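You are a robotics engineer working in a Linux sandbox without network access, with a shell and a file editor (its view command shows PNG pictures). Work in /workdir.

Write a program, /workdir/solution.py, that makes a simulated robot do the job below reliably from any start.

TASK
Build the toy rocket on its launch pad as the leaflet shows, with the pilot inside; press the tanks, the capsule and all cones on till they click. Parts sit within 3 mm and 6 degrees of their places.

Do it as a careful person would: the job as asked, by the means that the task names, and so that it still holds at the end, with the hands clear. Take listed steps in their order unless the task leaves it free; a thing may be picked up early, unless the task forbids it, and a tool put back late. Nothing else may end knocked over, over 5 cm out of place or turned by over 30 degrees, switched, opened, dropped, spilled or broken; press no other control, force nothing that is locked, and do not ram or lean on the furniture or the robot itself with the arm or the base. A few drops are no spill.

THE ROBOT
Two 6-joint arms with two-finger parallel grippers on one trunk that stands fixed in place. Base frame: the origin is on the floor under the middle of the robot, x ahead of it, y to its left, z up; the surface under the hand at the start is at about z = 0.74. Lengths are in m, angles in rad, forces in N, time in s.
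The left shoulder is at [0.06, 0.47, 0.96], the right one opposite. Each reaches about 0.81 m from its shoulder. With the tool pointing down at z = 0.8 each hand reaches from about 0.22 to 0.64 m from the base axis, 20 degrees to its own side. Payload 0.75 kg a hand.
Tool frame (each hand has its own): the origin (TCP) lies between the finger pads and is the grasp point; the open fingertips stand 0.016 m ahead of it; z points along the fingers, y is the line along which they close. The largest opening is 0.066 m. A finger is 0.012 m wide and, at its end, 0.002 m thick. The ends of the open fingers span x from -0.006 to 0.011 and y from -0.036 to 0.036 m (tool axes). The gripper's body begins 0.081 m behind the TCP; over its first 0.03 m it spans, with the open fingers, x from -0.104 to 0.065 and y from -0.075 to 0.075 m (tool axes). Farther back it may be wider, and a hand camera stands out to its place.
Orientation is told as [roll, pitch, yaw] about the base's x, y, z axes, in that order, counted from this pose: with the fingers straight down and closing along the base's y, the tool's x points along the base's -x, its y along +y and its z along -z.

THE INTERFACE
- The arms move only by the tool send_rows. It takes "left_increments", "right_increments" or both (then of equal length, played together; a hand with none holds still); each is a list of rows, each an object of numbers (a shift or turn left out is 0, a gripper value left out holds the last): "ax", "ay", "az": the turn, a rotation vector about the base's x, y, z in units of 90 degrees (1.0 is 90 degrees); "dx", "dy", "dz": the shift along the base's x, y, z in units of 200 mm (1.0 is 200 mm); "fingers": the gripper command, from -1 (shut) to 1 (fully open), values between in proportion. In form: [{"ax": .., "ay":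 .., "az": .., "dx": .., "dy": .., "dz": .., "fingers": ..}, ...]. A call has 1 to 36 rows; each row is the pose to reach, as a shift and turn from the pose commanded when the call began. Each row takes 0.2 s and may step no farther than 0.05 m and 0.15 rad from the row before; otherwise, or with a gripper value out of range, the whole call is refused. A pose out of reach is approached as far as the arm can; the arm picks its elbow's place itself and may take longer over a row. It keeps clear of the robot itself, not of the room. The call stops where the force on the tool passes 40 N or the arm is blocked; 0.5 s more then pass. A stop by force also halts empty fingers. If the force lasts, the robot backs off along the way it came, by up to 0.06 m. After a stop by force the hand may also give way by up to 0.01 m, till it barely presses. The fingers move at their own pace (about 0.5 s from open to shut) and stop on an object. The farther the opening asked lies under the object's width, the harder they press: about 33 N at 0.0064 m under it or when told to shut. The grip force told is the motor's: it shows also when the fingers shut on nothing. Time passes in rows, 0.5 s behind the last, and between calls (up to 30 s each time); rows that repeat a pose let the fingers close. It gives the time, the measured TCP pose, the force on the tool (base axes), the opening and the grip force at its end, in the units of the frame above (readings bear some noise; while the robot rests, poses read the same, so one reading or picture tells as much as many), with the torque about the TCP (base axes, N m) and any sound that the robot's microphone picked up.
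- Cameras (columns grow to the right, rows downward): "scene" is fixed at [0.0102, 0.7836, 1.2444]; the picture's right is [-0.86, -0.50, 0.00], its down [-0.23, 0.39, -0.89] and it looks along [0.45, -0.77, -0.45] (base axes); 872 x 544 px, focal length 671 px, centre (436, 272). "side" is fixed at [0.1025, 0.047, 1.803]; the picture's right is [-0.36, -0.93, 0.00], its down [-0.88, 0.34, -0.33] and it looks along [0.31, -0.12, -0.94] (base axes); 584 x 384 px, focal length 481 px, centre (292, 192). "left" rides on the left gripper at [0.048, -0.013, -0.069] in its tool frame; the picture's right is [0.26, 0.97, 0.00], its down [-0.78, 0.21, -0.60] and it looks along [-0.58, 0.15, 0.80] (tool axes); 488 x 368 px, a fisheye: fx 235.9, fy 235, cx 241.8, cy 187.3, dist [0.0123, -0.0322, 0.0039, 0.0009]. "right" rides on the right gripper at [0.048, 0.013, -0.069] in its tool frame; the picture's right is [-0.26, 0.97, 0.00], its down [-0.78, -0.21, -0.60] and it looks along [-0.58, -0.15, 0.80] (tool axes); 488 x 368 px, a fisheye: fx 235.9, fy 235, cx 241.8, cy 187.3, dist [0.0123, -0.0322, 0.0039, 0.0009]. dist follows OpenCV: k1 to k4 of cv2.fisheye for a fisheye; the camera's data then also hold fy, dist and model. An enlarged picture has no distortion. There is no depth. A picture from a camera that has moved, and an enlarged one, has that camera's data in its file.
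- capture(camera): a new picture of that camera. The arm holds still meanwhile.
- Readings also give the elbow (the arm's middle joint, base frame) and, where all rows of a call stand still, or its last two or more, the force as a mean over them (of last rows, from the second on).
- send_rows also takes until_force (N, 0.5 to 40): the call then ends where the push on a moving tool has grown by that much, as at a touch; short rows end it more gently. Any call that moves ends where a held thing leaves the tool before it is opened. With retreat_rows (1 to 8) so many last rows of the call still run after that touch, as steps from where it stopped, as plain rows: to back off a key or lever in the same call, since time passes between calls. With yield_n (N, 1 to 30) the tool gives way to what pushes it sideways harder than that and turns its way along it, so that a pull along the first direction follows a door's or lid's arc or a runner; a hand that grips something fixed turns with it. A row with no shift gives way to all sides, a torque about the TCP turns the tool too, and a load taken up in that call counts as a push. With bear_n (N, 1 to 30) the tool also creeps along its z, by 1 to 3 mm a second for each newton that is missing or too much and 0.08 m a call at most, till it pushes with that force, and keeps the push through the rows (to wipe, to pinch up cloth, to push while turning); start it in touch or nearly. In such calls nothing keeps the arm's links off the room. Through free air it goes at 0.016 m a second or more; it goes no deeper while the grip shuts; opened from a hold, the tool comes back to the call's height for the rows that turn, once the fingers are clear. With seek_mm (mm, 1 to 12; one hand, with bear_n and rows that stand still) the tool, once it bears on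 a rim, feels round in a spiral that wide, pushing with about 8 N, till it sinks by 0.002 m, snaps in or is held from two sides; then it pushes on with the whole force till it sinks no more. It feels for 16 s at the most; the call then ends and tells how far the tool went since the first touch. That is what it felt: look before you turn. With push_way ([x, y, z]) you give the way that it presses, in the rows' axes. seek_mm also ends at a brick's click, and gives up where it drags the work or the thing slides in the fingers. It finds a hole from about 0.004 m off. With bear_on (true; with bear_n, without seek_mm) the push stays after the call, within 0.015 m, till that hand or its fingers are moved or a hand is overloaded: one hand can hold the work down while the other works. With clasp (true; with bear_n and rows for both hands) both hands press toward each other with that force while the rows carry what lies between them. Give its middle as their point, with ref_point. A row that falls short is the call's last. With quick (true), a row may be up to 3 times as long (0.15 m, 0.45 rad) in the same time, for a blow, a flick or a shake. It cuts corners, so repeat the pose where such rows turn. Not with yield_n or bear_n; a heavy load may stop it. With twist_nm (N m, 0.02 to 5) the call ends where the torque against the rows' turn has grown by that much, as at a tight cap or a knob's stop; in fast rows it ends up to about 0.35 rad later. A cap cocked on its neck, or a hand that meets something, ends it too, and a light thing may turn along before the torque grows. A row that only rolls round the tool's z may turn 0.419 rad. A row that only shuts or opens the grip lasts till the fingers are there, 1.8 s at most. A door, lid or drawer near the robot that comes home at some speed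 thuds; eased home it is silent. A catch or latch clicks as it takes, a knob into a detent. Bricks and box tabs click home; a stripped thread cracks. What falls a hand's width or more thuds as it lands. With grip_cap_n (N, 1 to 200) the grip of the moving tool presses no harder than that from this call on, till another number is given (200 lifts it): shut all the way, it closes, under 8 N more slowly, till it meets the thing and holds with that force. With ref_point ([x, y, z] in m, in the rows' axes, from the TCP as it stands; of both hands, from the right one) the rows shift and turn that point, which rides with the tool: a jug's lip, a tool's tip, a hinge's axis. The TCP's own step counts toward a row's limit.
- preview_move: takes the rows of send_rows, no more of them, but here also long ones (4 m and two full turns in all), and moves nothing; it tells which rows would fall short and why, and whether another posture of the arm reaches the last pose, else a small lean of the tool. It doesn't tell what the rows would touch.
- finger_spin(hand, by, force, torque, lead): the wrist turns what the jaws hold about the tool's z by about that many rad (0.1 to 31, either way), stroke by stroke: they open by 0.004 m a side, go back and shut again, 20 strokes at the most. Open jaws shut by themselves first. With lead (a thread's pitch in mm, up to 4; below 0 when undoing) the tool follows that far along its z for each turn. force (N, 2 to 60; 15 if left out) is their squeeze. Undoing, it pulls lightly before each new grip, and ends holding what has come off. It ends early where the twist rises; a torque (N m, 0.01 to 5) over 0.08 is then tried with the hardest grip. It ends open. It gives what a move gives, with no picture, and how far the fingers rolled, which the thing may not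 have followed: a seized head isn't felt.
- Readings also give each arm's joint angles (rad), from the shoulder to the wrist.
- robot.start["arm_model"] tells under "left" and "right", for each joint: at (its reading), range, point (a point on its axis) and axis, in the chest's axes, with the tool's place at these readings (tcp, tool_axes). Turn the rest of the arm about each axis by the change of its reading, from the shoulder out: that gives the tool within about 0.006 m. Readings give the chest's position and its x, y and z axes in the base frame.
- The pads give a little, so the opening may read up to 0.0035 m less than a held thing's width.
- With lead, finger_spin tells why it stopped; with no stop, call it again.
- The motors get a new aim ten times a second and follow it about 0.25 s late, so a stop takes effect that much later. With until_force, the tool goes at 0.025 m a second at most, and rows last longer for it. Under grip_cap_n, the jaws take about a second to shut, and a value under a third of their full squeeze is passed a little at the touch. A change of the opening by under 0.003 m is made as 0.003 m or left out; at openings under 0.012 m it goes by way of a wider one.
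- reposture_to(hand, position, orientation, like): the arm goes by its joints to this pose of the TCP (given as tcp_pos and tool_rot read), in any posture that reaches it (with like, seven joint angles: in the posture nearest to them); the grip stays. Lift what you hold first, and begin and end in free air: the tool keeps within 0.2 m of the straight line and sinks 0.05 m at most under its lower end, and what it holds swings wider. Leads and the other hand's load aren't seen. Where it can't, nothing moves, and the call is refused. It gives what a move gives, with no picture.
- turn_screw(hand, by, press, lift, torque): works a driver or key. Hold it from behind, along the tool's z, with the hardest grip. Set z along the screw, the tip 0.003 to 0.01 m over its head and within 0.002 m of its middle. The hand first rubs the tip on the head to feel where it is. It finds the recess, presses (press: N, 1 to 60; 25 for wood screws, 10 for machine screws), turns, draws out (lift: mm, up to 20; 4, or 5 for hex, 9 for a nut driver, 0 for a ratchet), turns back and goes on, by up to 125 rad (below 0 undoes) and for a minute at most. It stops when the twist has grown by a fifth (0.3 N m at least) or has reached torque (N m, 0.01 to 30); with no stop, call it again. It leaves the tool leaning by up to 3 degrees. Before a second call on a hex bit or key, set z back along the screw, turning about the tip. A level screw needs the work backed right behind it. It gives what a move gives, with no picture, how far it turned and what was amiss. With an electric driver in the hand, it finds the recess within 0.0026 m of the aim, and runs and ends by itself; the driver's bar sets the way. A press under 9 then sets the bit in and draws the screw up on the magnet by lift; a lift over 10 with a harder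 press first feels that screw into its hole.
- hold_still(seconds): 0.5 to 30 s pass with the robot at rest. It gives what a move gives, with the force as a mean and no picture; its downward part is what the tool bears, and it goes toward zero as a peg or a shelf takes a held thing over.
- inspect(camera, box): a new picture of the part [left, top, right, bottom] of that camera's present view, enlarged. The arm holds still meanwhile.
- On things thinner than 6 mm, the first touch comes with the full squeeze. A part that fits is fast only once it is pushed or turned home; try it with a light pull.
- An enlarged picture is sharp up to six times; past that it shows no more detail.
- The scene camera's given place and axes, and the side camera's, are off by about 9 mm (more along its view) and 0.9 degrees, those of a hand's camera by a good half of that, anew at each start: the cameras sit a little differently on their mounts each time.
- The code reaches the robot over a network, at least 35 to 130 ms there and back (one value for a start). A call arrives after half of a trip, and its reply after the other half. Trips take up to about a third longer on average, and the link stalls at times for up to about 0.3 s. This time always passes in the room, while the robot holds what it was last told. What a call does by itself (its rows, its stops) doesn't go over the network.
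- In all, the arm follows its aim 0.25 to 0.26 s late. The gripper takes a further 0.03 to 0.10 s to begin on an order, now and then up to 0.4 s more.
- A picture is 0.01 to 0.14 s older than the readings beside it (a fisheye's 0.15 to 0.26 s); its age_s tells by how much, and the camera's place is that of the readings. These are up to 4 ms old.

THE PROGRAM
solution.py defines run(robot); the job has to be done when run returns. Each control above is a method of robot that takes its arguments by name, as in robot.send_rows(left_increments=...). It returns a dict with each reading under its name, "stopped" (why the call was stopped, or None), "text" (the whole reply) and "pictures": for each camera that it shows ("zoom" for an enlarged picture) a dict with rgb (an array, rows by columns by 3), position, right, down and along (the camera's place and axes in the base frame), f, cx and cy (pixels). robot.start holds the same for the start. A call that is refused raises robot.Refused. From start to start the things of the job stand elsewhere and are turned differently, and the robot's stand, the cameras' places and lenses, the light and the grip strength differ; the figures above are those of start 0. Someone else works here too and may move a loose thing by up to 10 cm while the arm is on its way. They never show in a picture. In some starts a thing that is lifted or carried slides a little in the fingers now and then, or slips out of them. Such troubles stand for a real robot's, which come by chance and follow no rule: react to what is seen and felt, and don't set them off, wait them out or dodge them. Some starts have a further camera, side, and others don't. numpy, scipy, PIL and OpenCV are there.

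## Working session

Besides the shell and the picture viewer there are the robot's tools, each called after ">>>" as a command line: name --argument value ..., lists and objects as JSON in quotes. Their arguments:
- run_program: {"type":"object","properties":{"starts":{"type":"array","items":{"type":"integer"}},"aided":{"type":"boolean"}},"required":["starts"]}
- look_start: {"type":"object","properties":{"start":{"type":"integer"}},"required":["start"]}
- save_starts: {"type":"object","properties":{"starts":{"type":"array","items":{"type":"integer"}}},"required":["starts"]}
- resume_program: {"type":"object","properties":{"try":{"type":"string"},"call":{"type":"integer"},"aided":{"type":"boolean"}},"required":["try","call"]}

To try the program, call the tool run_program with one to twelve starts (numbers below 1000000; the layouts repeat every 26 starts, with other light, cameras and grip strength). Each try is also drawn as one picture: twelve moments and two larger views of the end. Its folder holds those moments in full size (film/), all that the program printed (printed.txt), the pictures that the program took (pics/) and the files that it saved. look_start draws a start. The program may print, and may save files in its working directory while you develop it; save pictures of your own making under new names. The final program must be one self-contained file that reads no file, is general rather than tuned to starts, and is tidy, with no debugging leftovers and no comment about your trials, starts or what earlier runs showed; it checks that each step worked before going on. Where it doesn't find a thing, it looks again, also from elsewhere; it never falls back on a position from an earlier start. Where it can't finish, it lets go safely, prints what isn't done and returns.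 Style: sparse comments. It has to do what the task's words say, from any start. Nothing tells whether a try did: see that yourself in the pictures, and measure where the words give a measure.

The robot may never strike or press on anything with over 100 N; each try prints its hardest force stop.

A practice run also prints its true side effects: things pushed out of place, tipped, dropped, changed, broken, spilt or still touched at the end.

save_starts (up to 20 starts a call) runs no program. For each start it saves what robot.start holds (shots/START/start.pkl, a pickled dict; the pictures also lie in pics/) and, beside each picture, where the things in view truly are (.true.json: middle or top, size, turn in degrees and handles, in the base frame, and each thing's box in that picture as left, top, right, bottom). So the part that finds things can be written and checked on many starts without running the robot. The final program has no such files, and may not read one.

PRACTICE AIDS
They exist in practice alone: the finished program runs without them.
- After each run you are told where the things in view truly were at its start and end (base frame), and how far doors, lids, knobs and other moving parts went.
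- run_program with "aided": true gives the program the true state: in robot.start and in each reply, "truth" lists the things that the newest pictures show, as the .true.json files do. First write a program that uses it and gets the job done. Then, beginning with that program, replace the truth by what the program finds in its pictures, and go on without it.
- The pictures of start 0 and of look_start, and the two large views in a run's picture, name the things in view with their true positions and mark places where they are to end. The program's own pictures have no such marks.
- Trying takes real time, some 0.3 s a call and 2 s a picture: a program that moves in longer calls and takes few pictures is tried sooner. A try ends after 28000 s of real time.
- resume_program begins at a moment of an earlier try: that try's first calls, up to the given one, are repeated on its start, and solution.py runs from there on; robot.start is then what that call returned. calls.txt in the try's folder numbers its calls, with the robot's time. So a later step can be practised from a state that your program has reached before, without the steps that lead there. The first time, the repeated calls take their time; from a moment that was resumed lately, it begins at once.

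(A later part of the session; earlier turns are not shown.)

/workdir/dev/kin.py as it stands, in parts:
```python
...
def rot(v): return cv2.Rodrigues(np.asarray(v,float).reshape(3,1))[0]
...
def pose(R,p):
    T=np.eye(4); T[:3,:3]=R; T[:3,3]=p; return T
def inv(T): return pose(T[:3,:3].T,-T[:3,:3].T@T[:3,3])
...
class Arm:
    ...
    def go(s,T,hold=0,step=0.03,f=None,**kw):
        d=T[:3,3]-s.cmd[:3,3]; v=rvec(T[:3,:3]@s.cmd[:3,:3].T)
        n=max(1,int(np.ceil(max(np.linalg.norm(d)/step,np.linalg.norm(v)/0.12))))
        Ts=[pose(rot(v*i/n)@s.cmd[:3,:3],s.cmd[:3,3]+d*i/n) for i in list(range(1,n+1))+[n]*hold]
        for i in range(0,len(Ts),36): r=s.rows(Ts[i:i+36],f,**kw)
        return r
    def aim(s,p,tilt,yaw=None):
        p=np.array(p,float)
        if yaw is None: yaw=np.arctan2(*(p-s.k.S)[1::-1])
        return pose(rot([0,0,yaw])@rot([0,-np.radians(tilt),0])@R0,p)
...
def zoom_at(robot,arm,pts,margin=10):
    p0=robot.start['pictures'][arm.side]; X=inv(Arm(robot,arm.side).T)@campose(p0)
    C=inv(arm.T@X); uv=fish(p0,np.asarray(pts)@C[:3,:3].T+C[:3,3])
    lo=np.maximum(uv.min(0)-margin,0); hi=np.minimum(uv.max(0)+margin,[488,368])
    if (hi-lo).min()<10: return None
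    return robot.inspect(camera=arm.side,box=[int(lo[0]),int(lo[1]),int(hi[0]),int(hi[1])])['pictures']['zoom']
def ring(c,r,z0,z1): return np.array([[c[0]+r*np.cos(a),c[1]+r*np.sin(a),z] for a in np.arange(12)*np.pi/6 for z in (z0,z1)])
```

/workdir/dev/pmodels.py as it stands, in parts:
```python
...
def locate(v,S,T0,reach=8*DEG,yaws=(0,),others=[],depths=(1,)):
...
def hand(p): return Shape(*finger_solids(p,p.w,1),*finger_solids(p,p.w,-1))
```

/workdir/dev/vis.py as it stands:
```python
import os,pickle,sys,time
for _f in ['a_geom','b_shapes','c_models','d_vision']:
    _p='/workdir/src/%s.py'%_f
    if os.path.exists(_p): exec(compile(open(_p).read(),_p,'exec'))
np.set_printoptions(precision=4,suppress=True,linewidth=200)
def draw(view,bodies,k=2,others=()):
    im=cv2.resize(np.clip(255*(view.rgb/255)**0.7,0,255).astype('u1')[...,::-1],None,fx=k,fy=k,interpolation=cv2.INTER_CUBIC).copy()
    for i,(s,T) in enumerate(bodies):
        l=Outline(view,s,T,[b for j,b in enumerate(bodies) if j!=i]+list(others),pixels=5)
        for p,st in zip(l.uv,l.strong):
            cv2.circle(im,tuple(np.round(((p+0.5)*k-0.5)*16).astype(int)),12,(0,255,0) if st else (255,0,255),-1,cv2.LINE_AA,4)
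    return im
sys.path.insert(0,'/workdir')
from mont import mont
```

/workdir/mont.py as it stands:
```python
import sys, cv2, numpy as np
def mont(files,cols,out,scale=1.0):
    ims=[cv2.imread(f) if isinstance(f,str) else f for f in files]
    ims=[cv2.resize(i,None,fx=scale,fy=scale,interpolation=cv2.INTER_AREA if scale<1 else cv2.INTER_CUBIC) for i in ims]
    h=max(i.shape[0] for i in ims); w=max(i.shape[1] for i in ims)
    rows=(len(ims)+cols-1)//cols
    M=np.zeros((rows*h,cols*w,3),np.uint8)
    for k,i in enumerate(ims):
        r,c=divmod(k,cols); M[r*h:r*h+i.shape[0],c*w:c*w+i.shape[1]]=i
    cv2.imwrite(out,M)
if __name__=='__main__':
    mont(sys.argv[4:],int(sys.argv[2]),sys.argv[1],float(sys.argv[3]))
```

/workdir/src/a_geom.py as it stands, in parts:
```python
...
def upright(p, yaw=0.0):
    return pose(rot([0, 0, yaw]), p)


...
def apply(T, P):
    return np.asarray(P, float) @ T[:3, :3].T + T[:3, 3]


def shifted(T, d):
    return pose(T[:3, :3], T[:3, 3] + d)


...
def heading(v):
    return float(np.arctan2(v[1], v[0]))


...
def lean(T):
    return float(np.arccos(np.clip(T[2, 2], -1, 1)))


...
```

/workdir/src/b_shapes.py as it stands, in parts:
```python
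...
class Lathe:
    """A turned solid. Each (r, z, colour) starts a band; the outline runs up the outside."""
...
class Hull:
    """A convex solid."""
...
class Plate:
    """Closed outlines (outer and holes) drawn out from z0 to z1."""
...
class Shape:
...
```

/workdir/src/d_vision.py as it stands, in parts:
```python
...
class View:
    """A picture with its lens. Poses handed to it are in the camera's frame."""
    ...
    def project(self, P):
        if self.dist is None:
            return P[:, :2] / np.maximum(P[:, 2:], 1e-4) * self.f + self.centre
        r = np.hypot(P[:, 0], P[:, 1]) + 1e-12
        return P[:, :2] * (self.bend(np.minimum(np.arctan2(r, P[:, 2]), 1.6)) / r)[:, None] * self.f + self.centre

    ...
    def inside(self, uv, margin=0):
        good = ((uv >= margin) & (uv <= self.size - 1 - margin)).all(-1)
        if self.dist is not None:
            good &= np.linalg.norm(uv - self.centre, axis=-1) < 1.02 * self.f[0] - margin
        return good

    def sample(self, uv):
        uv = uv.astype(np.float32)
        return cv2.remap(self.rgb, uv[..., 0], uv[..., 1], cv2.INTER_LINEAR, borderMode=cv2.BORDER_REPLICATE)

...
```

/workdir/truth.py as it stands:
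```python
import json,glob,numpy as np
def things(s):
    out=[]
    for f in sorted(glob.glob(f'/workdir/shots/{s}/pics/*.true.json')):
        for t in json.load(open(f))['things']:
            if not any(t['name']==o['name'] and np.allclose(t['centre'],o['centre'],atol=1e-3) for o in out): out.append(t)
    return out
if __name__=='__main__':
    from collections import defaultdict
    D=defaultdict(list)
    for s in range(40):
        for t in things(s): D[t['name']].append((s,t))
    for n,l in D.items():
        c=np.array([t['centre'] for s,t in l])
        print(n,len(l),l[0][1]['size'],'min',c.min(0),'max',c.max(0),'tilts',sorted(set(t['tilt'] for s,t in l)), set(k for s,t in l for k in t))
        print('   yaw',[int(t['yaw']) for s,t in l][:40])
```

```bash
cd /workdir; python - <<'E'
import pickle
print(pickle.load(open('dev/shapes.pkl','rb')))
print(pickle.load(open('dev/hand.pkl','rb')))
E
cat dev/t_shape.py; cat dev/t_fing.py
```

```text
{'pad': ({'R': 80, 'z0': np.float64(5.882472813554109), 'z1': np.float64(15.905362521971172), 'r': np.float64(10.97543652776891), 'zc': np.float64(35.90810836518912), 'cc': np.float64(0.0026774214035355324), 'h': np.float64(8.025930319761901), 'zt': np.float64(53.77867587386569), 'ht': np.float64(6.534470860184872), 'top': 57, 'pr': np.float64(5.0220416627277435), 'pz': np.float64(29.89109108114765), 'pc': np.float64(1.52687399828583), 'px': np.float64(41.01899856590978)}, [array([[-0.86952499,  0.49384723,  0.00641925,  0.00768921],
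       [ 0.41238026,  0.71880962,  0.5596921 , -0.07096571],
       [ 0.27178817,  0.48931344, -0.82867578,  0.17561453],
       [ 0.        ,  0.        ,  0.        ,  1.        ]]), array([[-0.46727524, -0.88093477,  0.07488507, -0.00633022],
       [-0.6790886 ,  0.41186177,  0.60762534, -0.06909081],
       [-0.56612059,  0.23307468, -0.79068557,  0.17478858],
       [ 0.        ,  0.        ,  0.        ,  1.        ]]), array([[-0.95407318, -0.27149106,  0.12663718,  0.01066636],
       [-0.04951665,  0.55982623,  0.82712919, -0.07137902],
       [-0.29545299,  0.78287112, -0.54755852,  0.18748099],
       [ 0.        ,  0.        ,  0.        ,  1.        ]]), array([[ 3.55958246e-01, -9.34501687e-01, -5.68969753e-04,
         4.73187082e-02],
       [-4.13475445e-01, -1.56949629e-01, -8.96886208e-01,
         2.43536803e-02],
       [ 8.38052375e-01,  3.19489297e-01, -4.42261015e-01,
         1.09480273e+00],
       [ 0.00000000e+00,  0.00000000e+00,  0.00000000e+00,
         1.00000000e+00]])]), 'tail': ({'R': np.float64(25.952624853460158), 'h': np.float64(44.042612446721336), 'top': 54, 'r': np.float64(10.956024284650596), 'c': np.float64(1.5118637839187827), 'n': np.float64(2.343469389562754), 'w': np.float64(4.719356366330832), 'r1': np.float64(21.3981697966552), 'r0': np.float64(16.501889992876325), 'zb': 4}, [array([[-0.29889474,  0.9509903 , -0.07924255,  0.00390989],
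       [ 0.75424281,  0.2862942 ,  0.59089205, -0.06677449],
       [ 0.58461929,  0.1168464 , -0.80284943,  0.17610775],
       [ 0.        ,  0.        ,  0.        ,  1.        ]]), array([[-0.94516246, -0.32627749, -0.01452338, -0.00534133],
       [-0.27771059,  0.77947965,  0.56150539, -0.06827836],
       [-0.17188589,  0.53474711, -0.82734562,  0.1732475 ],
       [ 0.        ,  0.        ,  0.        ,  1.        ]]), array([[-0.87546955,  0.46092832, -0.14525202, -0.00565553],
       [ 0.15417142,  0.55122902,  0.81998643, -0.06745979],
       [ 0.4580221 ,  0.69547944, -0.5536462 ,  0.18580354],
       [ 0.        ,  0.        ,  0.        ,  1.        ]]), array([[-0.81637919, -0.57751507, -0.00116653, -0.05802699],
       [-0.25642048,  0.36428612, -0.89528999,  0.17987146],
       [ 0.51746841, -0.73059699, -0.4454823 ,  0.76523075],
       [ 0.        ,  0.        ,  0.        ,  1.        ]])]), 'fuel': ({'R': 26, 'h': np.float64(39.84105249616054), 'top': np.float64(55.8653893890078), 'r': np.float64(10.998170565274178), 'c': np.float64(1.517906757551928)}, [array([[ 0.9887617 ,  0.12475588, -0.08237884,  0.00325821],
       [ 0.14926472, -0.79289468,  0.59079444, -0.06687286],
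       [ 0.00838733, -0.59645117, -0.80260554,  0.17842209],
       [ 0.        ,  0.        ,  0.        ,  1.        ]]), array([[ 0.04921287,  0.99863703, -0.01738334, -0.00562371],
       [ 0.83013396, -0.0312187 ,  0.55668932, -0.07063193],
       [ 0.55538788, -0.04182678, -0.83053888,  0.1747725 ],
       [ 0.        ,  0.        ,  0.        ,  1.        ]]), array([[ 0.5958796 ,  0.78895874, -0.14990534, -0.00494674],
       [ 0.52328929, -0.23985997,  0.81770136, -0.07052011],
       [ 0.60917634, -0.56569542, -0.55578132,  0.18843661],
       [ 0.        ,  0.        ,  0.        ,  1.        ]]), array([[-8.63460592e-01, -5.04413975e-01,  1.53215774e-03,
        -5.11558804e-04],
       [-2.23720501e-01,  3.80240941e-01, -8.97421843e-01,
         1.30394811e-01],
       [ 4.52089530e-01, -7.75231171e-01, -4.41170815e-01,
         8.66965176e-01],
       [ 0.00000000e+00,  0.00000000e+00,  0.00000000e+00,
         1.00000000e+00]])]), 'bell': ({'R': 22, 'r1': np.float64(16.713404207098773), 'h': np.float64(11.021873630212449), 'r2': np.float64(17.01479900841475), 'top': np.float64(19.725102268005504), 'ri': np.float64(12.490113827625995)}, [array([[ 0.94934   ,  0.30902827, -0.05705343,  0.00801266],
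       [ 0.30077293, -0.84092346,  0.44987041, -0.07015501],
       [ 0.0910451 , -0.4442401 , -0.89126961,  0.17888605],
       [ 0.        ,  0.        ,  0.        ,  1.        ]]), array([[-0.32485482,  0.94268073,  0.0763046 , -0.00470536],
       [ 0.89446767,  0.28002397,  0.34858882, -0.06634511],
       [ 0.30724084,  0.18149276, -0.93416457,  0.17654836],
       [ 0.        ,  0.        ,  0.        ,  1.        ]]), array([[ 0.46465761,  0.87486609, -0.13675753, -0.00364777],
       [ 0.42702251, -0.08609233,  0.90013326, -0.07401551],
       [ 0.77572229, -0.47665232, -0.41359098,  0.18758317],
       [ 0.        ,  0.        ,  0.        ,  1.        ]]), array([[-0.86774826, -0.48750714, -0.09669402, -0.12765561],
       [-0.21924548,  0.5500796 , -0.80581875,  0.2184103 ],
       [ 0.4460318 , -0.67804809, -0.58421436,  0.69380481],
       [ 0.        ,  0.        ,  0.        ,  1.        ]])]), 'oxy': ({'R': 26, 'h': np.float64(31.951957015194722), 'top': np.float64(41.92983988151645), 'r': np.float64(10.98761370056492), 'c': np.float64(1.5129805224392758), 'b0': np.float64(11.80773689270658), 'b1': np.float64(19.64175817327861)}, [array([[ 0.73138646,  0.67639839, -0.08694283,  0.00797727],
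       [ 0.58488483, -0.55659457,  0.59001036, -0.06733919],
       [ 0.35069015, -0.48237713, -0.80270089,  0.17195107],
       [ 0.        ,  0.        ,  0.        ,  1.        ]]), array([[-0.70987416,  0.70419066, -0.01393502, -0.00382168],
       [ 0.58179103,  0.59740855,  0.55192593, -0.06659763],
       [ 0.39698598,  0.38369069, -0.8337767 ,  0.17273873],
       [ 0.        ,  0.        ,  0.        ,  1.        ]]), array([[ 0.03662219,  0.98799383, -0.15009001, -0.00240215],
       [ 0.56893309,  0.10286168,  0.81592562, -0.06673693],
       [ 0.82156799, -0.11527215, -0.55833536,  0.18444898],
       [ 0.        ,  0.        ,  0.        ,  1.        ]]), array([[-8.63310489e-01, -5.04672749e-01, -6.44513249e-04,
        -2.85150488e-01],
       [-2.22939747e-01,  3.82513472e-01, -8.96650051e-01,
         1.62595422e-01],
       [ 4.52761381e-01, -7.73943706e-01, -4.42739508e-01,
         8.01009875e-01],
       [ 0.00000000e+00,  0.00000000e+00,  0.00000000e+00,
         1.00000000e+00]])]), 'adapter': ({'R': 26, 'h0': np.float64(10.896996078863621), 'R1': np.float64(19.032732552579745), 'h': np.float64(19.96776812178297), 'top': np.float64(29.976491744800068), 'r': np.float64(11.015838054321929), 'c': np.float64(1.501791092907144)}, [array([[ 0.84606475,  0.52709888, -0.07963166,  0.0053514 ],
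       [ 0.46709513, -0.66103213,  0.58724668, -0.06551622],
       [ 0.25689798, -0.53404428, -0.8054813 ,  0.17441507],
       [ 0.        ,  0.        ,  0.        ,  1.        ]]), array([[-0.57007952,  0.82141944, -0.01671674, -0.00330411],
       [ 0.67846139,  0.48214431,  0.55428063, -0.06735429],
       [ 0.46335676,  0.30464237, -0.83216197,  0.17320718],
       [ 0.        ,  0.        ,  0.        ,  1.        ]]), array([[ 0.21051907,  0.96596867, -0.15028725, -0.00302954],
       [ 0.57542471,  0.00183749,  0.81785269, -0.06941215],
       [ 0.79029622, -0.25865259, -0.55545542,  0.18605585],
       [ 0.        ,  0.        ,  0.        ,  1.        ]]), array([[-0.85979993, -0.51062461, -0.00256763, -0.11739084],
       [-0.22172804,  0.37787021, -0.89891645,  0.14539641],
       [ 0.45997909, -0.77231898, -0.43811257,  0.83736876],
       [ 0.        ,  0.        ,  0.        ,  1.        ]])]), 'pilot': ({'R': np.float64(7.3865352446229355), 'h': np.float64(16.80390183321295), 'rn': np.float64(3.9974596980679555), 'zn': np.float64(21.253002072389787), 'Rh': np.float64(7.342974551658392), 'b0': np.float64(23.896563066200986), 'b1': np.float64(28.146697565278537), 'h2': np.float64(28.147139349722906), 'rt': np.float64(3.888538244323309), 'top': 32, 'c': np.float64(0.0019458092658297937)}, [array([[ 0.94370059,  0.32055226, -0.08170341,  0.00401998],
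       [ 0.30662834, -0.75496183,  0.57966517, -0.06279244],
       [ 0.12413002, -0.57208294, -0.81074833,  0.17091393],
       [ 0.        ,  0.        ,  0.        ,  1.        ]]), array([[-0.34833473,  0.93732278,  0.00942964, -0.00680512],
       [ 0.83324594,  0.30501761,  0.46115666, -0.0647689 ],
       [ 0.42937644,  0.16849409, -0.88726863,  0.17392718],
       [ 0.        ,  0.        ,  0.        ,  1.        ]]), array([[ 0.42444069,  0.89499508, -0.13723668, -0.0045762 ],
       [ 0.57920828, -0.15187314,  0.80090718, -0.06521716],
       [ 0.69596542, -0.41942622, -0.58284971,  0.18152756],
       [ 0.        ,  0.        ,  0.        ,  1.        ]]), array([[-0.86045612, -0.50934552,  0.0135054 , -0.1927902 ],
       [-0.25715247,  0.41122939, -0.87450729,  0.13659897],
       [ 0.43987255, -0.7559481 , -0.48482431,  0.85188938],
       [ 0.        ,  0.        ,  0.        ,  1.        ]])]), 'capsule': ({'R': 19, 'b0': np.float64(14.76104300347983), 'b1': np.float64(21.042532542067242), 'h': np.float64(26.053482915694616), 'top': np.float64(34.85302957097683), 'r': np.float64(9.210943857638107), 'c': np.float64(0.013688733296035344), 'ri': np.float64(9.197933838326854)}, [array([[ 0.9629444 ,  0.26395761, -0.05535755,  0.00328541],
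       [ 0.25677529, -0.8344986 ,  0.48752286, -0.05690247],
       [ 0.08248957, -0.48367186, -0.87135354,  0.18273797],
       [ 0.        ,  0.        ,  0.        ,  1.        ]]), array([[-0.29397376,  0.9552278 ,  0.03345557, -0.01627445],
       [ 0.85146098,  0.24581498,  0.46323774, -0.06534024],
       [ 0.43427368,  0.16466586, -0.88560235,  0.17426021],
       [ 0.        ,  0.        ,  0.        ,  1.        ]]), array([[ 0.43217095,  0.88969621, -0.1472037 , -0.0092812 ],
       [ 0.56320477, -0.13880258,  0.8145761 , -0.06598967],
       [ 0.70429301, -0.43494196, -0.56106759,  0.19391568],
       [ 0.        ,  0.        ,  0.        ,  1.        ]]), array([[-0.89514731, -0.4457321 ,  0.0058472 , -0.07339345],
       [-0.20409188,  0.39813814, -0.89433356,  0.11249331],
       [ 0.39630518, -0.80175365, -0.44736259,  0.91185087],
       [ 0.        ,  0.        ,  0.        ,  1.        ]])]), 'nose': ({'R': 19, 'h': np.float64(10.071215171395657), 'top': np.float64(42.96878831861247), 'rt': np.float64(1.6599728111488583), 'a': np.float64(0.4565916274809976), 'e': np.float64(3.0769387351262365)}, [array([[ 0.9072188 ,  0.41412317, -0.07386513,  0.03256396],
       [ 0.38754969, -0.75454324,  0.52959394, -0.08173622],
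       [ 0.16358268, -0.50908399, -0.84502911,  0.14138602],
       [ 0.        ,  0.        ,  0.        ,  1.        ]]), array([[-0.43519175,  0.90019989, -0.01575731,  0.02740536],
       [ 0.74718255,  0.37087111,  0.55151868, -0.04510447],
       [ 0.50232099,  0.22824279, -0.8340137 ,  0.18810249],
       [ 0.        ,  0.        ,  0.        ,  1.        ]]), array([[ 0.29634045,  0.9431664 , -0.15039774,  0.03674967],
       [ 0.5746389 , -0.05029315,  0.81686029, -0.06575665],
       [ 0.7628712 , -0.32849314, -0.556884  ,  0.18139198],
       [ 0.        ,  0.        ,  0.        ,  1.        ]]), array([[-0.86712726, -0.49806817,  0.00429037, -0.16883346],
       [-0.22522357,  0.38439809, -0.89527228,  0.11224482],
       [ 0.44425741, -0.7772813 , -0.44549875,  0.92415662],
       [ 0.        ,  0.        ,  0.        ,  1.        ]])]), 'yoke': ({'R': 26, 'w': np.float64(13.008086249946563), 'x': np.float64(40.993493119008875), 'rh': np.float64(6.6073965287180085), 'rc': np.float64(11.437430126206241), 't': np.float64(5.931501434515422)}, [array([[-0.85301334,  0.52188148, -0.00282278,  0.02316814],
       [ 0.42988875,  0.70569779,  0.56319294, -0.04964867],
       [ 0.295912  ,  0.47919761, -0.8263206 ,  0.18461679],
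       [ 0.        ,  0.        ,  0.        ,  1.        ]]), array([[-0.50394681, -0.86049408,  0.07474991, -0.02676094],
       [-0.66547648,  0.44198566,  0.6014896 , -0.05202982],
       [-0.55061662,  0.25337446, -0.79537583,  0.18123116],
       [ 0.        ,  0.        ,  0.        ,  1.        ]]), array([[-0.96426287, -0.23831496,  0.11577176,  0.01033297],
       [-0.03739482,  0.55500334,  0.83100717, -0.05173807],
       [-0.26229515,  0.7969801 , -0.54408086,  0.2067173 ],
       [ 0.        ,  0.        ,  0.        ,  1.        ]])]), 'cone': ({'R': 13, 'h': np.float64(9.624130367130231), 'top': np.float64(30.89806331145441), 'rt': np.float64(1.3493472132977007), 'a': np.float64(0.501387421581194), 'e': np.float64(3.2289797093608317)}, [array([[ 0.89342382,  0.44421061, -0.06686417,  0.02613013],
       [ 0.42638815, -0.79173362,  0.43743688, -0.05386552],
       [ 0.1413755 , -0.41932662, -0.89675981,  0.18213989],
       [ 0.        ,  0.        ,  0.        ,  1.        ]]), array([[-0.45714821,  0.88529687,  0.08523476, -0.02000214],
       [ 0.80918127,  0.37423335,  0.45296255, -0.05138902],
       [ 0.36910864,  0.27604139, -0.88744575,  0.18236752],
       [ 0.        ,  0.        ,  0.        ,  1.        ]]), array([[ 0.31523844,  0.94118544,  0.12163347,  0.01039893],
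       [ 0.51180641, -0.27653931,  0.81337581, -0.06474499],
       [ 0.7991739 , -0.19415453, -0.56888056,  0.21582852],
       [ 0.        ,  0.        ,  0.        ,  1.        ]]), array([[-9.33312390e-01, -3.59064891e-01, -6.21464031e-04,
         1.14366362e-01],
       [-1.52325008e-01,  3.97502414e-01, -9.04869561e-01,
        -4.75636820e-02],
       [ 3.25153924e-01, -8.44431309e-01, -4.25688490e-01,
         1.24289170e+00],
       [ 0.00000000e+00,  0.00000000e+00,  0.00000000e+00,
         1.00000000e+00]])]), 'booster': ({'R': np.float64(12.914446210495143), 'k0': np.float64(9.888574269384385), 'k1': np.float64(15.712487749621696), 'r0': np.float64(83.89618025220814), 'r1': np.float64(95.75114168429702), 'h': np.float64(104.02593921996416), 'top': 119, 'r': np.float64(5.924322888098036), 'c': np.float64(1.474389643037455)}, [array([[ 0.65780453,  0.75318193,  0.00319019,  0.00264406],
       [ 0.62488784, -0.54811147,  0.55595774, -0.10260326],
       [ 0.4204859 , -0.36371801, -0.83120444,  0.22352296],
       [ 0.        ,  0.        ,  0.        ,  1.        ]]), array([[-0.77751502,  0.62436437,  0.07509681, -0.01206557],
       [ 0.53209301,  0.58951272,  0.60774319, -0.10712047],
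       [ 0.33518267,  0.51248795, -0.79057491,  0.21864469],
       [ 0.        ,  0.        ,  0.        ,  1.        ]]), array([[-0.01351605,  0.99163326,  0.12837752, -0.00269316],
       [ 0.55373928, -0.09948103,  0.82672627, -0.11962066],
       [ 0.8325804 ,  0.08226175, -0.5477617 ,  0.21743664],
       [ 0.        ,  0.        ,  0.        ,  1.        ]]), array([[-8.63362513e-01, -5.04583621e-01, -7.34594755e-04,
         5.01328545e-02],
       [-2.24066846e-01,  3.84690843e-01, -8.95436767e-01,
        -5.63236350e-02],
       [ 4.52105318e-01, -7.72921939e-01, -4.45188114e-01,
         1.24474745e+00],
       [ 0.00000000e+00,  0.00000000e+00,  0.00000000e+00,
         1.00000000e+00]]), array([[-8.63064901e-01, -5.05093033e-01, -7.19691031e-05,
         1.12736395e-01],
       [-2.23048575e-01,  3.81256425e-01, -8.97158220e-01,
        -1.40586904e-01],
       [ 4.53175805e-01, -7.74289717e-01, -4.41709319e-01,
         1.41670483e+00],
       [ 0.00000000e+00,  0.00000000e+00,  0.00000000e+00,
         1.00000000e+00]])]), 'fin': ({'L': 43, 'top': 61.5, 't': np.float64(1.9554830828488023), 'w': np.float64(4.107663269188928), 'd': np.float64(3.7633452596448893), 'zr': np.float64(20.54924262588396), 'xt': np.float64(9.419293185249593), 'zo': np.float64(15.161106366147504), 'xb': np.float64(22.969285131844966), 'xk': np.float64(9.408591573147925)}, [array([[-0.9823411 ,  0.18561574, -0.02351103,  0.02371845],
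       [ 0.146234  ,  0.84008582,  0.52237097, -0.06848417],
       [ 0.11671156,  0.50970836, -0.85239416,  0.17163354],
       [ 0.        ,  0.        ,  0.        ,  1.        ]]), array([[-0.16068217, -0.98550147,  0.05448025, -0.00129298],
       [-0.80839986,  0.16307347,  0.56559413, -0.05291496],
       [-0.56627813,  0.04683907, -0.82288224,  0.18325215],
       [ 0.        ,  0.        ,  0.        ,  1.        ]]), array([[-0.86127082, -0.50430865,  0.06233269,  0.02699346],
       [-0.29957156,  0.60300037,  0.7393561 , -0.06309983],
       [-0.41045031,  0.61811273, -0.67042315,  0.20319347],
       [ 0.        ,  0.        ,  0.        ,  1.        ]]), array([[-0.8772474 ,  0.47988924, -0.01197158,  0.01819288],
       [ 0.40128951,  0.74679567,  0.5303423 , -0.07588991],
       [ 0.26344589,  0.46043733, -0.84769908,  0.17025796],
       [ 0.        ,  0.        ,  0.        ,  1.        ]]), array([[-3.92358099e-01, -9.14300606e-01,  1.00546130e-01,
         8.90805373e-04],
       [-7.58116249e-01,  3.83348387e-01,  5.27545039e-01,
        -5.61068555e-02],
       [-5.20878945e-01,  1.30760914e-01, -8.43555990e-01,
         1.86387376e-01],
       [ 0.00000000e+00,  0.00000000e+00,  0.00000000e+00,
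         1.00000000e+00]]), array([[-0.97753055, -0.20020217,  0.0659782 ,  0.0247261 ],
       [-0.08811907,  0.67244646,  0.73488148, -0.06681906],
       [-0.19149168,  0.71255516, -0.67497858,  0.1924274 ],
       [ 0.        ,  0.        ,  0.        ,  1.        ]])])}
({'y0': np.float64(-0.3322038830857105), 's': np.float64(0.09446963513121444), 't0': np.float64(0.17955684968442576), 'k': np.float64(0.4279459941206371), 'T': np.float64(38.684569500566404), 'xa': 0, 'xb': np.float64(10.834220474081011), 'xr': np.float64(-23.482053268365657), 'xf': np.float64(20.963786184397208), 'zn': np.float64(-40.14589956607482), 'xc': np.float64(25.644230923418984), 'zc': np.float64(-47.46874533576007), 'rc': np.float64(3.548491488443007), 'x0': np.float64(-10.620244686022417), 'x1': np.float64(25.823221278689093)}, [array([[-0.25067809,  0.96806537, -0.00315138,  0.00141864],
       [-0.77461591, -0.20253519, -0.5991241 , -0.00550667],
       [-0.58062956, -0.14774618,  0.80064998,  0.0885029 ],
       [ 0.        ,  0.        ,  0.        ,  1.        ]]), array([[ 0.25895597,  0.96588029,  0.00413158, -0.00259326],
       [-0.77726738,  0.21092372, -0.59276185, -0.00197635],
       [-0.57340844,  0.15028788,  0.8053672 ,  0.08339623],
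       [ 0.        ,  0.        ,  0.        ,  1.        ]])])
from pmodels import *
import json,glob
log=pickle.load(open('/workdir/runs/008_start3/log.pkl','rb'))
def pic(f):
    p={k:np.array(v) if isinstance(v,list) else v for k,v in json.load(open(f+'.json')).items()}; p['rgb']=cv2.imread(f+'.png')[...,::-1]; return p
Z=lambda i:pic('/workdir/runs/003_start0/pics/%03d_zoom'%i)
U=lambda x,y,yaw=0,z=0.746:upright([x,y,z],yaw*DEG)
def F(x,y,yaw): return U(x,y,yaw)@pose(None,[-0.0215,0,0])
jobs=dict(pad=[([50,51,52],U(.394,-.096,-73,.74)),([Z(6)],U(.454,-.064,-80,.74))],
 tail=[([26,27,28],U(.322,.217,-90)),([Z(7)],U(.361,.303,-5))],fuel=[([29,30,31],U(.322,.129)),([Z(7)],U(.368,.177))],
 bell=[([32,33,34],U(.27,.284,0,.745)),([Z(7)],U(.379,.411,0,.744))],oxy=[([35,36,37],U(.511,.342)),([Z(7)],U(.577,.384))],
 adapter=[([38,39,40],U(.436,.274)),([Z(7)],U(.452,.265))],pilot=[([41,42,43],U(.464,.122)),([Z(7)],U(.526,.288))],
 capsule=[([44,45,46],U(.404,.129)),([Z(7)],U(.452,.177))],nose=[([47,48,49],U(.523,.21)),([Z(7)],U(.535,.2))],
 yoke=[([59,60,61],U(.447,-.391,-107,.76))],cone=[([62,63,64],U(.368,-.49)),([Z(8)],U(.473,-.226))],
 booster=[([65,66,67],U(.517,-.308)),([Z(8)],U(.538,-.212)),([Z(8)],U(.58,-.408))],
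 fin=[([53,54,55],F(.334,-.291,-107)),([56,57,58],F(.298,-.406,-107))])
out=pickle.load(open('shapes.pkl','rb')) if os.path.exists('shapes.pkl') else {}
ims=[]
for n in sys.argv[1:]:
    S=make(n); obs=[]
    for ids,W in jobs[n]:
        for i in ids:
            v=View(log[i]['pic'] if isinstance(i,int) else i); hand=isinstance(i,int)
            f=locate(v,S,inv(v.told)@W,10*DEG if hand else 2*DEG,depths=(0.93,1,1.07) if hand else (1,)); obs.append([v,f.T,[]])
    p=shapefit(n,obs); out[n]=(p,[(o[1]) for o in obs]); S=make(n,p)
    ims+=[crop(v,S,T) for v,T,_ in (obs[-2:] if len(sys.argv)>2 else obs)]
pickle.dump(out,open('shapes.pkl','wb')); mont(ims,4 if len(ims)>6 else 3,'/workdir/v/a.png')
from pmodels import *
log=pickle.load(open('/workdir/runs/008_start3/log.pkl','rb'))
p=dict(M['hand'][1]); p.update(xa=0,xb=10,xr=-13,xf=25,zn=-40,xc=23,zc=-55,rc=8,x0=-7,x1=26,s=0.02)
keys=[k for k in p if k not in('xa',)]; K=len(keys); start=dict(p)
obs=[(View(log[i]['pic']),log[i]['w']*1000,i//10) for i in range(0,20,2)]
Ts=[inv(obs[g*5][0].told)@log[g*10]['T'] for g in (0,1)]; N0=[T.copy() for T in Ts]
for g in (0,1):
    v=obs[g*5][0]; S=make('hand',{**p,'w':66}); Ts[g]=Fit(S,Ts[g],[(v,np.eye(4),[])],Ts[g],spread(Ts[g],0.004,0.01,0.01),(24,16,8)).T
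for reach in (16,12,8,8,6,4,4,3,3):
    rows=[]
    for v,w,g in obs:
        T=Ts[g]; S=make('hand',{**p,'w':w}); l=Outline(v,S,T,[],4.0); eye=-T[:3,3]@T[:3,:3]; _,J=l.offsets(T); P0=S.edges(eye,l.step)[0]; cols=[]
        for k in keys:
            Pn=make('hand',{**p,'w':w,k:p[k]+1e-6}).edges(eye,l.step)[0]
            d=(Pn-P0)[l.index]/1e-6 if len(Pn)==len(P0) else 0*l.points
            d[np.linalg.norm(d,axis=1)>0.3]=0
            cols.append(((d@T[:3,:3].T)*J[:,:3]).sum(1))
        rows.append((l,np.array(cols).T,J,*l.candidates(reach),g))
    x=np.zeros(K+12); sd=np.array([0.05 if k in('s','k') else 3 for k in keys])
    for sigma in np.geomspace(reach*0.5,max(0.8,reach/6),6):
        H=np.diag(np.r_[1/sd**2,np.tile([1/0.005**2]*3+[1/0.005**2]*3,2)]); gr=H@(np.r_[[start[k]-p[k] for k in keys],gap(N0[0],Ts[0]),gap(N0[1],Ts[1])]-x)
        for l,A,J,off,lk,g in rows:
            B=np.zeros((len(A),len(x))); B[:,:K]=A; B[:,K+6*g:K+6*g+6]=J
            e,t=blend(off,lk,B@x,sigma); w=t*l.strong*np.where(l.points[:,2]>-0.04,1,0.15)/sigma**2; H+=B.T@(B*w[:,None]); gr+=B.T@(w*e)
        x+=np.linalg.solve(H,gr)
    for i,k in enumerate(keys): p[k]+=x[i]
    for g in (0,1): Ts[g]=nudged(Ts[g],x[K+6*g:K+6*g+6])
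print({k:round(float(v),3) for k,v in p.items()})
for g in (0,1): print(gap(inv(Ts[g]),inv(N0[g]))*[1e3,1e3,1e3,57,57,57])
pickle.dump((p,Ts),open('hand.pkl','wb'))
ims=[]
for i in (0,2,4,6):
    v,w,g=obs[i]; v.rgb=v.rgb*2; ims.append(draw(v,[(make('hand',{**p,'w':w}),Ts[g])],1.8)[200:720])
mont(ims,2,'/workdir/v/a.png')
```

```bash
cd /workdir; cat > src/c_models.py <<'E'


# ---------------------------------------------------------------- the kit and the gripper

def stud(r, z0, z1, colour, bevel=1.5):
    return [(r, z0, colour), (r, z1 - bevel, colour), (r - bevel, z1, colour), (0, z1, colour)]


def square(half, z):
    return [(x * half, y * half, z) for x in (-1, 1) for y in (-1, 1)]


def arc(r, a0, a1, n, x=0.0):
    return [(x + r * np.cos(a), r * np.sin(a)) for a in np.linspace(a0, a1, n)]


def ogive(r, top, tip):
    curve = [(tip + (r - tip) * (1 - 0.48 * s - 0.52 * s ** 3.1), 10 + (top - 10) * s, RED)
             for s in np.linspace(0, 1, 8)]
    return Shape(Lathe([(0, 0, RED), (r, 0, RED), *curve, (0, top, RED)]))


def slotted_drum():
    a = np.arcsin(2.35 / 26)
    slot = [(21.4, -2.35), (21.4, -4.7), (16.5, -4.7), (16.5, 4.7), (21.4, 4.7), (21.4, 2.35)]
    quarter = np.array(slot + arc(26, a, np.pi / 2 - a, 9))
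    return np.vstack([quarter @ rot([0, 0, (k + 0.5) * np.pi / 2])[:2, :2].T for k in range(4)])


def yoke_outline():
    half = arc(13, -np.pi / 2, np.pi / 2, 11, 41) + arc(26, np.pi / 6, 5 * np.pi / 6, 14)
    holes = [arc(r, 0, 2 * np.pi, n, x)[:-1] for r, n, x in ((11.5, 21, 0), (6.6, 15, -41), (6.6, 15, 41))]
    return [half + [(-x, -y) for x, y in half], *holes]


def slab(outline, half, colour):
    return Hull([(x, y, z) for x, z in outline for y in (-half, half)], colour)


SHAPES = {
    "pad": Shape(Hull([(x, y, z) for x, y in arc(80, np.pi / 6, 11 * np.pi / 6, 6) for z in (6, 16)], YELLOW),
                 Lathe([(11, 16, GREY), (11, 36, GREY), (0, 36, GREY)]),
                 Hull(square(8, 36) + square(8, 54) + square(6.5, 57), GREY),
                 *[Lathe(stud(5, 16, 30, GREY), (x, 0)) for x in (-41, 41)]),
    "bell": Shape(Lathe([(12.5, 0, BLACK), (22, 0, BLACK), (17, 11, BLACK), (17, 20, BLACK), (12.5, 20, BLACK),
                         (12.5, 0, BLACK)])),
    "tail": Shape(Plate([slotted_drum()], 0, 44, WHITE), Lathe(stud(11, 44, 54, WHITE))),
    "fin": Shape(slab([(0, 20.5), (0, 61.5), (3.8, 61.5), (3.8, 20.5)], 4.1, RED),
                 slab([(3.3, 20.5), (3.3, 61.5), (9.4, 61.5), (9.4, 20.5)], 2, RED),
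                 slab([(9.39, 61.5), (43, 15), (43, 0), (23, 0), (9.39, 20.5)], 2, RED)),
    "fuel": Shape(Lathe([(0, 0, ORANGE), (26, 0, ORANGE), (26, 40, ORANGE), *stud(11, 40, 56, ORANGE)])),
    "booster": Shape(Lathe([(0, 0, WHITE), (13, 0, WHITE), (13, 10, BLACK), (13, 16, WHITE), (13, 84, RED),
                            (13, 96, WHITE), (13, 104, WHITE), *stud(6, 104, 119, WHITE)])),
    "yoke": Shape(Plate(yoke_outline(), 0, 6, BLACK)),
    "cone": ogive(13, 30.5, 1.4),
    "oxygen": Shape(Lathe([(0, 0, WHITE), (26, 0, WHITE), (26, 12, BLUE), (26, 20, WHITE), (26, 32, WHITE),
                           *stud(11, 32, 42, WHITE)])),
    "adapter": Shape(Lathe([(0, 0, BLACK), (26, 0, BLACK), (26, 11, BLACK), (19, 20, BLACK),
                            *stud(11, 20, 30, BLACK)])),
    "capsule": Shape(Lathe([(0, 0, BLUE), (19, 0, BLUE), (19, 15, WHITE), (19, 21, BLUE), (19, 26, BLUE),
                            (12, 26, BLUE), (12, 34, BLUE), (11, 35, BLUE), (9, 35, BLUE), (9, 13, BLUE),
                            (0, 13, BLUE)])),
    "pilot": Shape(Lathe([(0, 0, GREEN), (7.4, 0, GREEN), (7.4, 17, GREEN), (4, 21, GREEN), (7.4, 24, YELLOW),
                          (7.4, 28, GREEN), (3.9, 32, GREEN), (0, 32, GREEN)])),
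    "nose": ogive(19, 43, 1.7),
}


def fingers(width):
    """The two fingers in the tool's frame at this opening."""
    solids = []
    for side in (-1, 1):
        def solid(outline):
            return Hull([(x, side * (width / MM / 2 + y), z) for x, z in outline
                         for y in (-0.33 + 0.094 * (16 - z), min(0.18 + 0.428 * (16 - z), 25))], FINGER)

        solids += [solid([(-2, 16), (8.8, 16), (20.6, -42), (23.5, -56), (-26.2, -56), (-21.5, -42)]),
                   solid([(20, -40), (27, -45), (27, -51), (8, -58)]),
                   solid([(-12.6, -56.5), (23.8, -56.5), (23.8, -81), (-12.6, -81)])]
    return Shape(*solids)
E
cat > solution.py <<'E'
import sys; sys.path.insert(0,'/workdir/dev')
from pmodels import *
import kin
def run(robot):
    A={s:kin.Arm(robot,s) for s in ('left','right')}; log=[]; L=A['left']; R=A['right']
    def keep(a,tag,z): log.append(dict(tag=tag,side=a.side,q=a.q.copy(),T=a.T.copy(),w=a.w,pic=z,TL=L.T.copy(),TR=R.T.copy(),wl=L.w,wr=R.w))
    def see(a,n,W,r=0.05,h=0.06):
        z=kin.zoom_at(robot,a,kin.ring(W[:3,3],r,W[2,3],W[2,3]+h),16); keep(a,n,z); v=View(z)
        f=locate(v,SHAPES[n],inv(v.told)@W,10*DEG,depths=(0.93,1,1.07)); T=v.told@f.T
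        print(n,round(f.score,2),T[:3,3],round(lean(T)/DEG,1),round(heading(T[:3,0])/DEG,1)); return T
    def down(a,G,h=0.06,f=None):
        a.go(shifted(G,[0,0,h]),f=f); a.go(G,hold=1,step=0.015)
        for i in range(1):
            e=gap(G,a.T); print('err',e*[1e3,1e3,1e3,57,57,57])
    L.go(L.aim([0.25,0.35,0.97],0))
    W=upright([.394,-.096,.74],-73*DEG)
    R.go(R.aim([0.36,-0.13,0.97],0,17*DEG)); R.go(R.aim([0.38,-0.10,0.86],0,17*DEG),hold=1)
    W=see(R,'pad',W,0.08)
    G=W@upright([0,0,0.056],90*DEG)@pose(kin.R0)@pose(None,[-0.002,0,0])
    down(R,G,0.04); W2=see(R,'pad',W,0.06)
    r=R.go(R.cmd,f=-1,hold=3); print(R.w,r['right_grasp_force'])
    print(robot.hold_still(seconds=1)['text'][:600])
    R.go(shifted(R.cmd,[0,0,0.05]),step=0.01,hold=2); print(R.w,R.T[:3,3],R.F,R.last['text'][:200]); keep(R,'lift',robot.inspect(camera='scene',box=[300,150,700,400])['pictures']['zoom'])
    keep(R,'lift',robot.capture(camera='right')['pictures']['right'])
    T=pose(rot([0,0,45*DEG])@R.cmd[:3,:3],R.cmd[:3,3]+[-0.04,0.08,0]); R.go(T,step=0.01,hold=1)
    R.go(shifted(R.cmd,[0,0,-0.052]),step=0.01,hold=2); print(R.w,R.T[:3,3],R.F)
    R.go(R.cmd,f=1,hold=2); R.go(shifted(R.cmd,[0,0,0.12]))
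    pickle.dump(log,open('log.pkl','wb'))
E
```

```text
(no output)
```

>>> run_program --starts '[3]'

```text
start 3: the program ran to its end; ended at 24 s after 16 calls; force stops 0; side effects: none; picture: runs/009_start3/film.png
truly, at the start (base frame, m): launch pad middle [0.394, -0.096, 0.768], turned -73.0 degrees; engine bell middle [0.27, 0.284, 0.755], turned 154.0 degrees; tail section middle [0.322, 0.217, 0.773], turned -90.0 degrees; rocket fin middle [0.334, -0.291, 0.777], turned -107.0 degrees; rocket fin middle [0.298, -0.406, 0.777], turned -107.0 degrees; rocket fin middle [0.383, -0.307, 0.777], turned -107.0 degrees; rocket fin middle [0.347, -0.421, 0.777], turned -107.0 degrees; side booster middle [0.517, -0.308, 0.805], turned -107.0 degrees; side booster middle [0.457, -0.499, 0.805], turned -107.0 degrees; booster yoke middle [0.447, -0.391, 0.763], turned -107.0 degrees; toy pilot middle [0.464, 0.122, 0.762], turned 157.0 degrees; fuel tank middle [0.322, 0.129, 0.774], turned -90.0 degrees; booster cone middle [0.454, -0.289, 0.761], turned -107.0 degrees; booster cone middle [0.368, -0.49, 0.761], turned 138.0 degrees; oxygen tank middle [0.511, 0.342, 0.767], turned -12.0 degrees; adapter cone middle [0.436, 0.274, 0.761], turned -16.0 degrees
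truly, at the end (base frame, m): launch pad middle [0.358, -0.021, 0.768], turned -28.0 degrees; engine bell middle [0.27, 0.284, 0.755], turned 154.0 degrees; tail section middle [0.322, 0.217, 0.773], turned -90.0 degrees; rocket fin middle [0.334, -0.291, 0.777], turned -107.0 degrees; rocket fin middle [0.298, -0.406, 0.777], turned -107.0 degrees; rocket fin middle [0.383, -0.307, 0.777], turned -107.0 degrees; rocket fin middle [0.347, -0.421, 0.777], turned -107.0 degrees; side booster middle [0.517, -0.308, 0.805], turned -107.0 degrees; side booster middle [0.457, -0.499, 0.805], turned -107.0 degrees; booster yoke middle [0.447, -0.391, 0.763], turned -107.0 degrees; toy pilot middle [0.464, 0.122, 0.762], turned 157.0 degrees; fuel tank middle [0.322, 0.129, 0.774], turned -90.0 degrees; booster cone middle [0.454, -0.289, 0.761], turned -107.0 degrees; booster cone middle [0.368, -0.49, 0.761], turned 138.0 degrees; oxygen tank middle [0.511, 0.342, 0.767], turned -12.0 degrees; adapter cone middle [0.436, 0.274, 0.761], turned -16.0 degrees
pad 0.72 [ 0.3974 -0.0931  0.7349] 3.4 -72.9
err [-1.6578  3.8286  0.8967  0.0753  0.1689  0.1234]
pad 0.65 [ 0.3928 -0.0911  0.7342] 3.1 -72.5
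0.0232 29.3
clock: 14.1
left_tcp_pos: [0.2482, 0.349, 0.9787]
left_tool_rot: [-0.024, 0.004, -0.56]
left_ft_force: [2.9, -1.9, 0.1]
left_mean force: [2.58, -2.44, 0.28]
left_wrist_torque: [0.0, -0.07, 0.05]
left_width: 0.0659
left_grasp_force: 0.0
left_joint angles: [0.55, -0.408, 0.0, 2.251, 0.024, 1.304, -0.019]
left_elbow: [0.0048, 0.504, 1.2588]
right_tcp_pos: [0.3938, -0.0923, 0.7894]
right_tool_rot: [-0.04, -0.049, 0.305]
right_ft_force: [-1.1, -1.0, 2.9]
right_mean force: [-1.85, -1.5, 3.42]
right_wrist_torque: [0.19, 0.01, -0.03]
right_width: 0.0232
right_grasp_force: 28.5
right_joint angles: [0.8
0.0158 [ 0.3864 -0.1013  0.8126] [  0.1   1.1 -11.5] clock: 16.2
left_tcp_pos: [0.2481, 0.3491, 0.9786]
left_tool_rot: [-0.024, 0.004, -0.56]
left_ft_force: [2.7, -3.2, 0.8]
left_mean force: [2.23, -2.11, 0.19]
left_wrist_torque: [-0.01, -0.04, 0.05]
le
0.0158 [ 0.3558 -0.0142  0.792 ] [-5.7 -7.7 11.1]
```

```bash
cd /workdir; python - <<'E'
import pickle,cv2
from mont import mont
l=pickle.load(open('runs/009_start3/log.pkl','rb'))
mont([x['pic']['rgb'][...,::-1].copy() for x in l[1:]],2,'v/a.png',0.8)
E
cat runs/009_start3/calls.txt | cut -c1-150
```

```text
1 3.2 s send_rows
2 6.2 s send_rows
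3 7.8 s send_rows
4 7.8 s inspect
5 9.0 s send_rows
6 10.4 s send_rows
7 10.5 s inspect
8 12.5 s send_rows
9 14.1 s hold_still
10 16.2 s send_rows
11 16.3 s inspect
12 16.4 s capture
13 19.0 s send_rows
14 21.2 s send_rows
15 22.8 s send_rows
16 24.1 s send_rows
```

View /workdir/v/a.png

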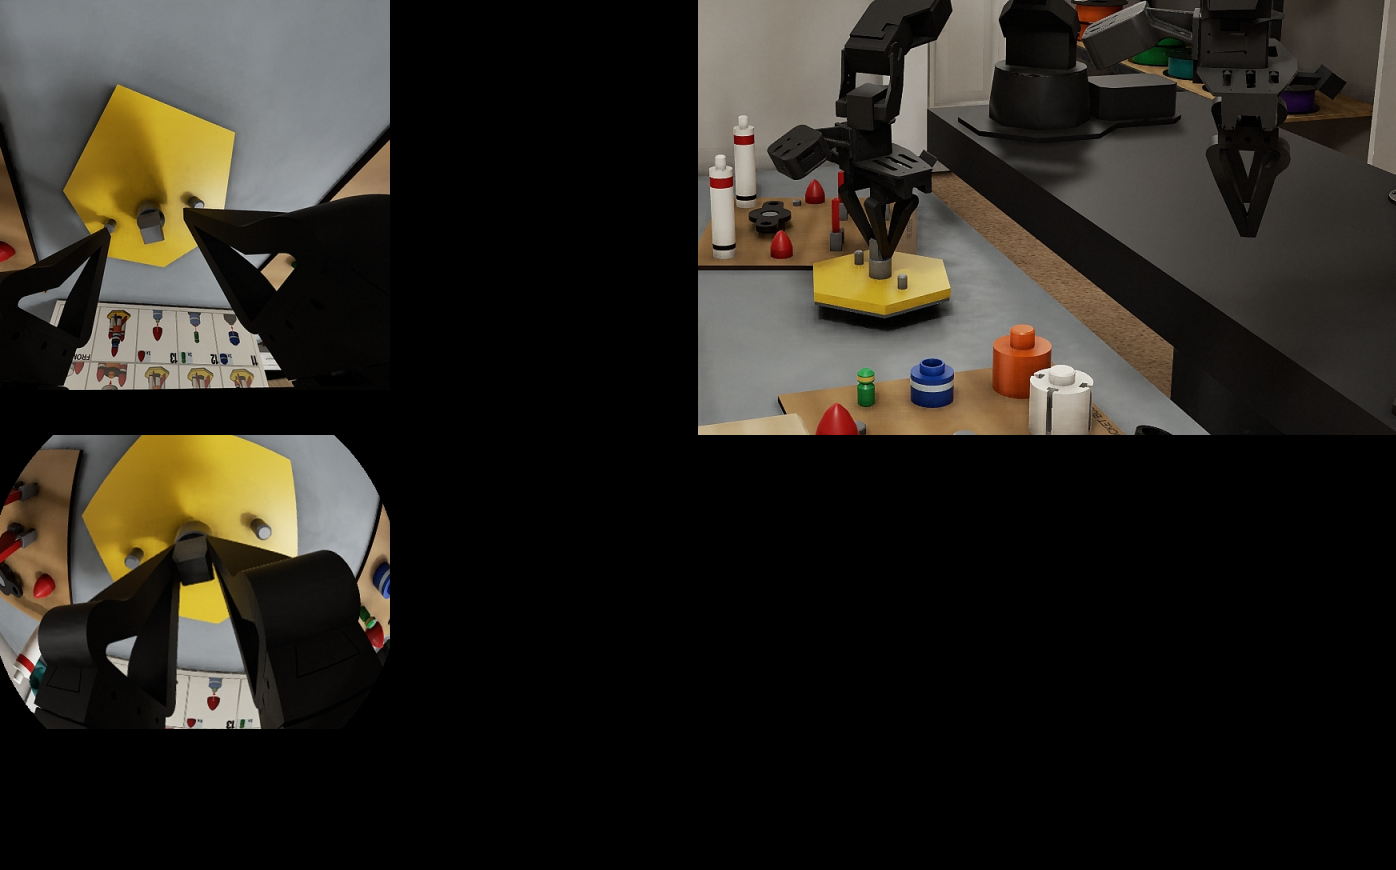

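```bash
cd /workdir
cat > dev/t_top2.py <<'E'
from vis import *
from truth import things
ims=[]
for s in map(int,sys.argv[1:]):
    st=pickle.load(open(f'/workdir/shots/{s}/start.pkl','rb')); v=View(st['pictures']['side'])
    k=330; X,Y=np.meshgrid(0.95-np.arange(int(0.85*k))/k,0.7-np.arange(int(1.4*k))/k,indexing='ij')
    uv=v.project(apply(inv(v.told),np.c_[X.ravel(),Y.ravel(),np.full(X.size,0.743)])).reshape(*X.shape,2)
    im=np.clip(255*(v.sample(uv)/255)**0.7,0,255).astype('u1')[...,::-1].copy(); im[~v.inside(uv)]=0
    px=lambda x,y:(int((0.7-y)*k),int((0.95-x)*k))
    cv2.circle(im,px(0.06,-0.47),int(0.55*k),(0,255,0),1); cv2.circle(im,px(0.06,0.47),int(0.62*k),(255,255,0),1)
    for t in things(s):
        if t['name']=='launch pad': cv2.circle(im,px(*t['centre'][:2]),int(0.08*k),(0,255,255),1)
        else: cv2.circle(im,px(*t['centre'][:2]),2,(255,0,255),-1)
    cv2.putText(im,str(s),(5,20),0,0.7,(255,255,255),2); ims.append(im)
mont(ims,3,'/workdir/v/a.png')
E
cd dev; python t_top2.py 5 23 25 1 24 10 14 19 3 11 2 7; python - <<'E'
import pickle,numpy as np
st=pickle.load(open('/workdir/shots/3/start.pkl','rb')); print(st['arm_model']['right'])
E
```

```text
{'at': [0.00698, -0.25499, 0.0, 1.971, -0.00244, 1.44356, 0.01274], 'range': [[-3.05433, 3.05433], [-1.81514, 1.22173], [0.0, 0.0], [0.03491, 3.10669], [-3.05433, 3.05433], [-1.8326, 2.19911], [-3.05433, 3.05433]], 'point': [[0.06, -0.47, -0.0481], [0.06, -0.47, 0.0], [0.06, -0.47, 0.0], [0.042, -0.4701, 0.3053], [0.2399, -0.4688, 0.2764], [0.3388, -0.4681, 0.2619], [0.3369, -0.4683, 0.1572]], 'axis': [[0.0, 0.0, 1.0], [-0.0069, 1.0, 0.0], [0.0, 0.0, 0.0], [-0.0069, 1.0, 0.0], [0.9894, 0.0069, -0.1448], [-0.0073, 1.0, -0.0024], [-0.018, -0.0025, -0.9998]], 'slides': [False, False, False, False, False, False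, False], 'tcp': [0.3353, -0.4686, 0.0622], 'tool_axes': [[-0.9998, 0.0063, 0.0172], [0.0063, 1.0, -0.0026], [-0.0172, -0.0025, -0.9998]]}
```

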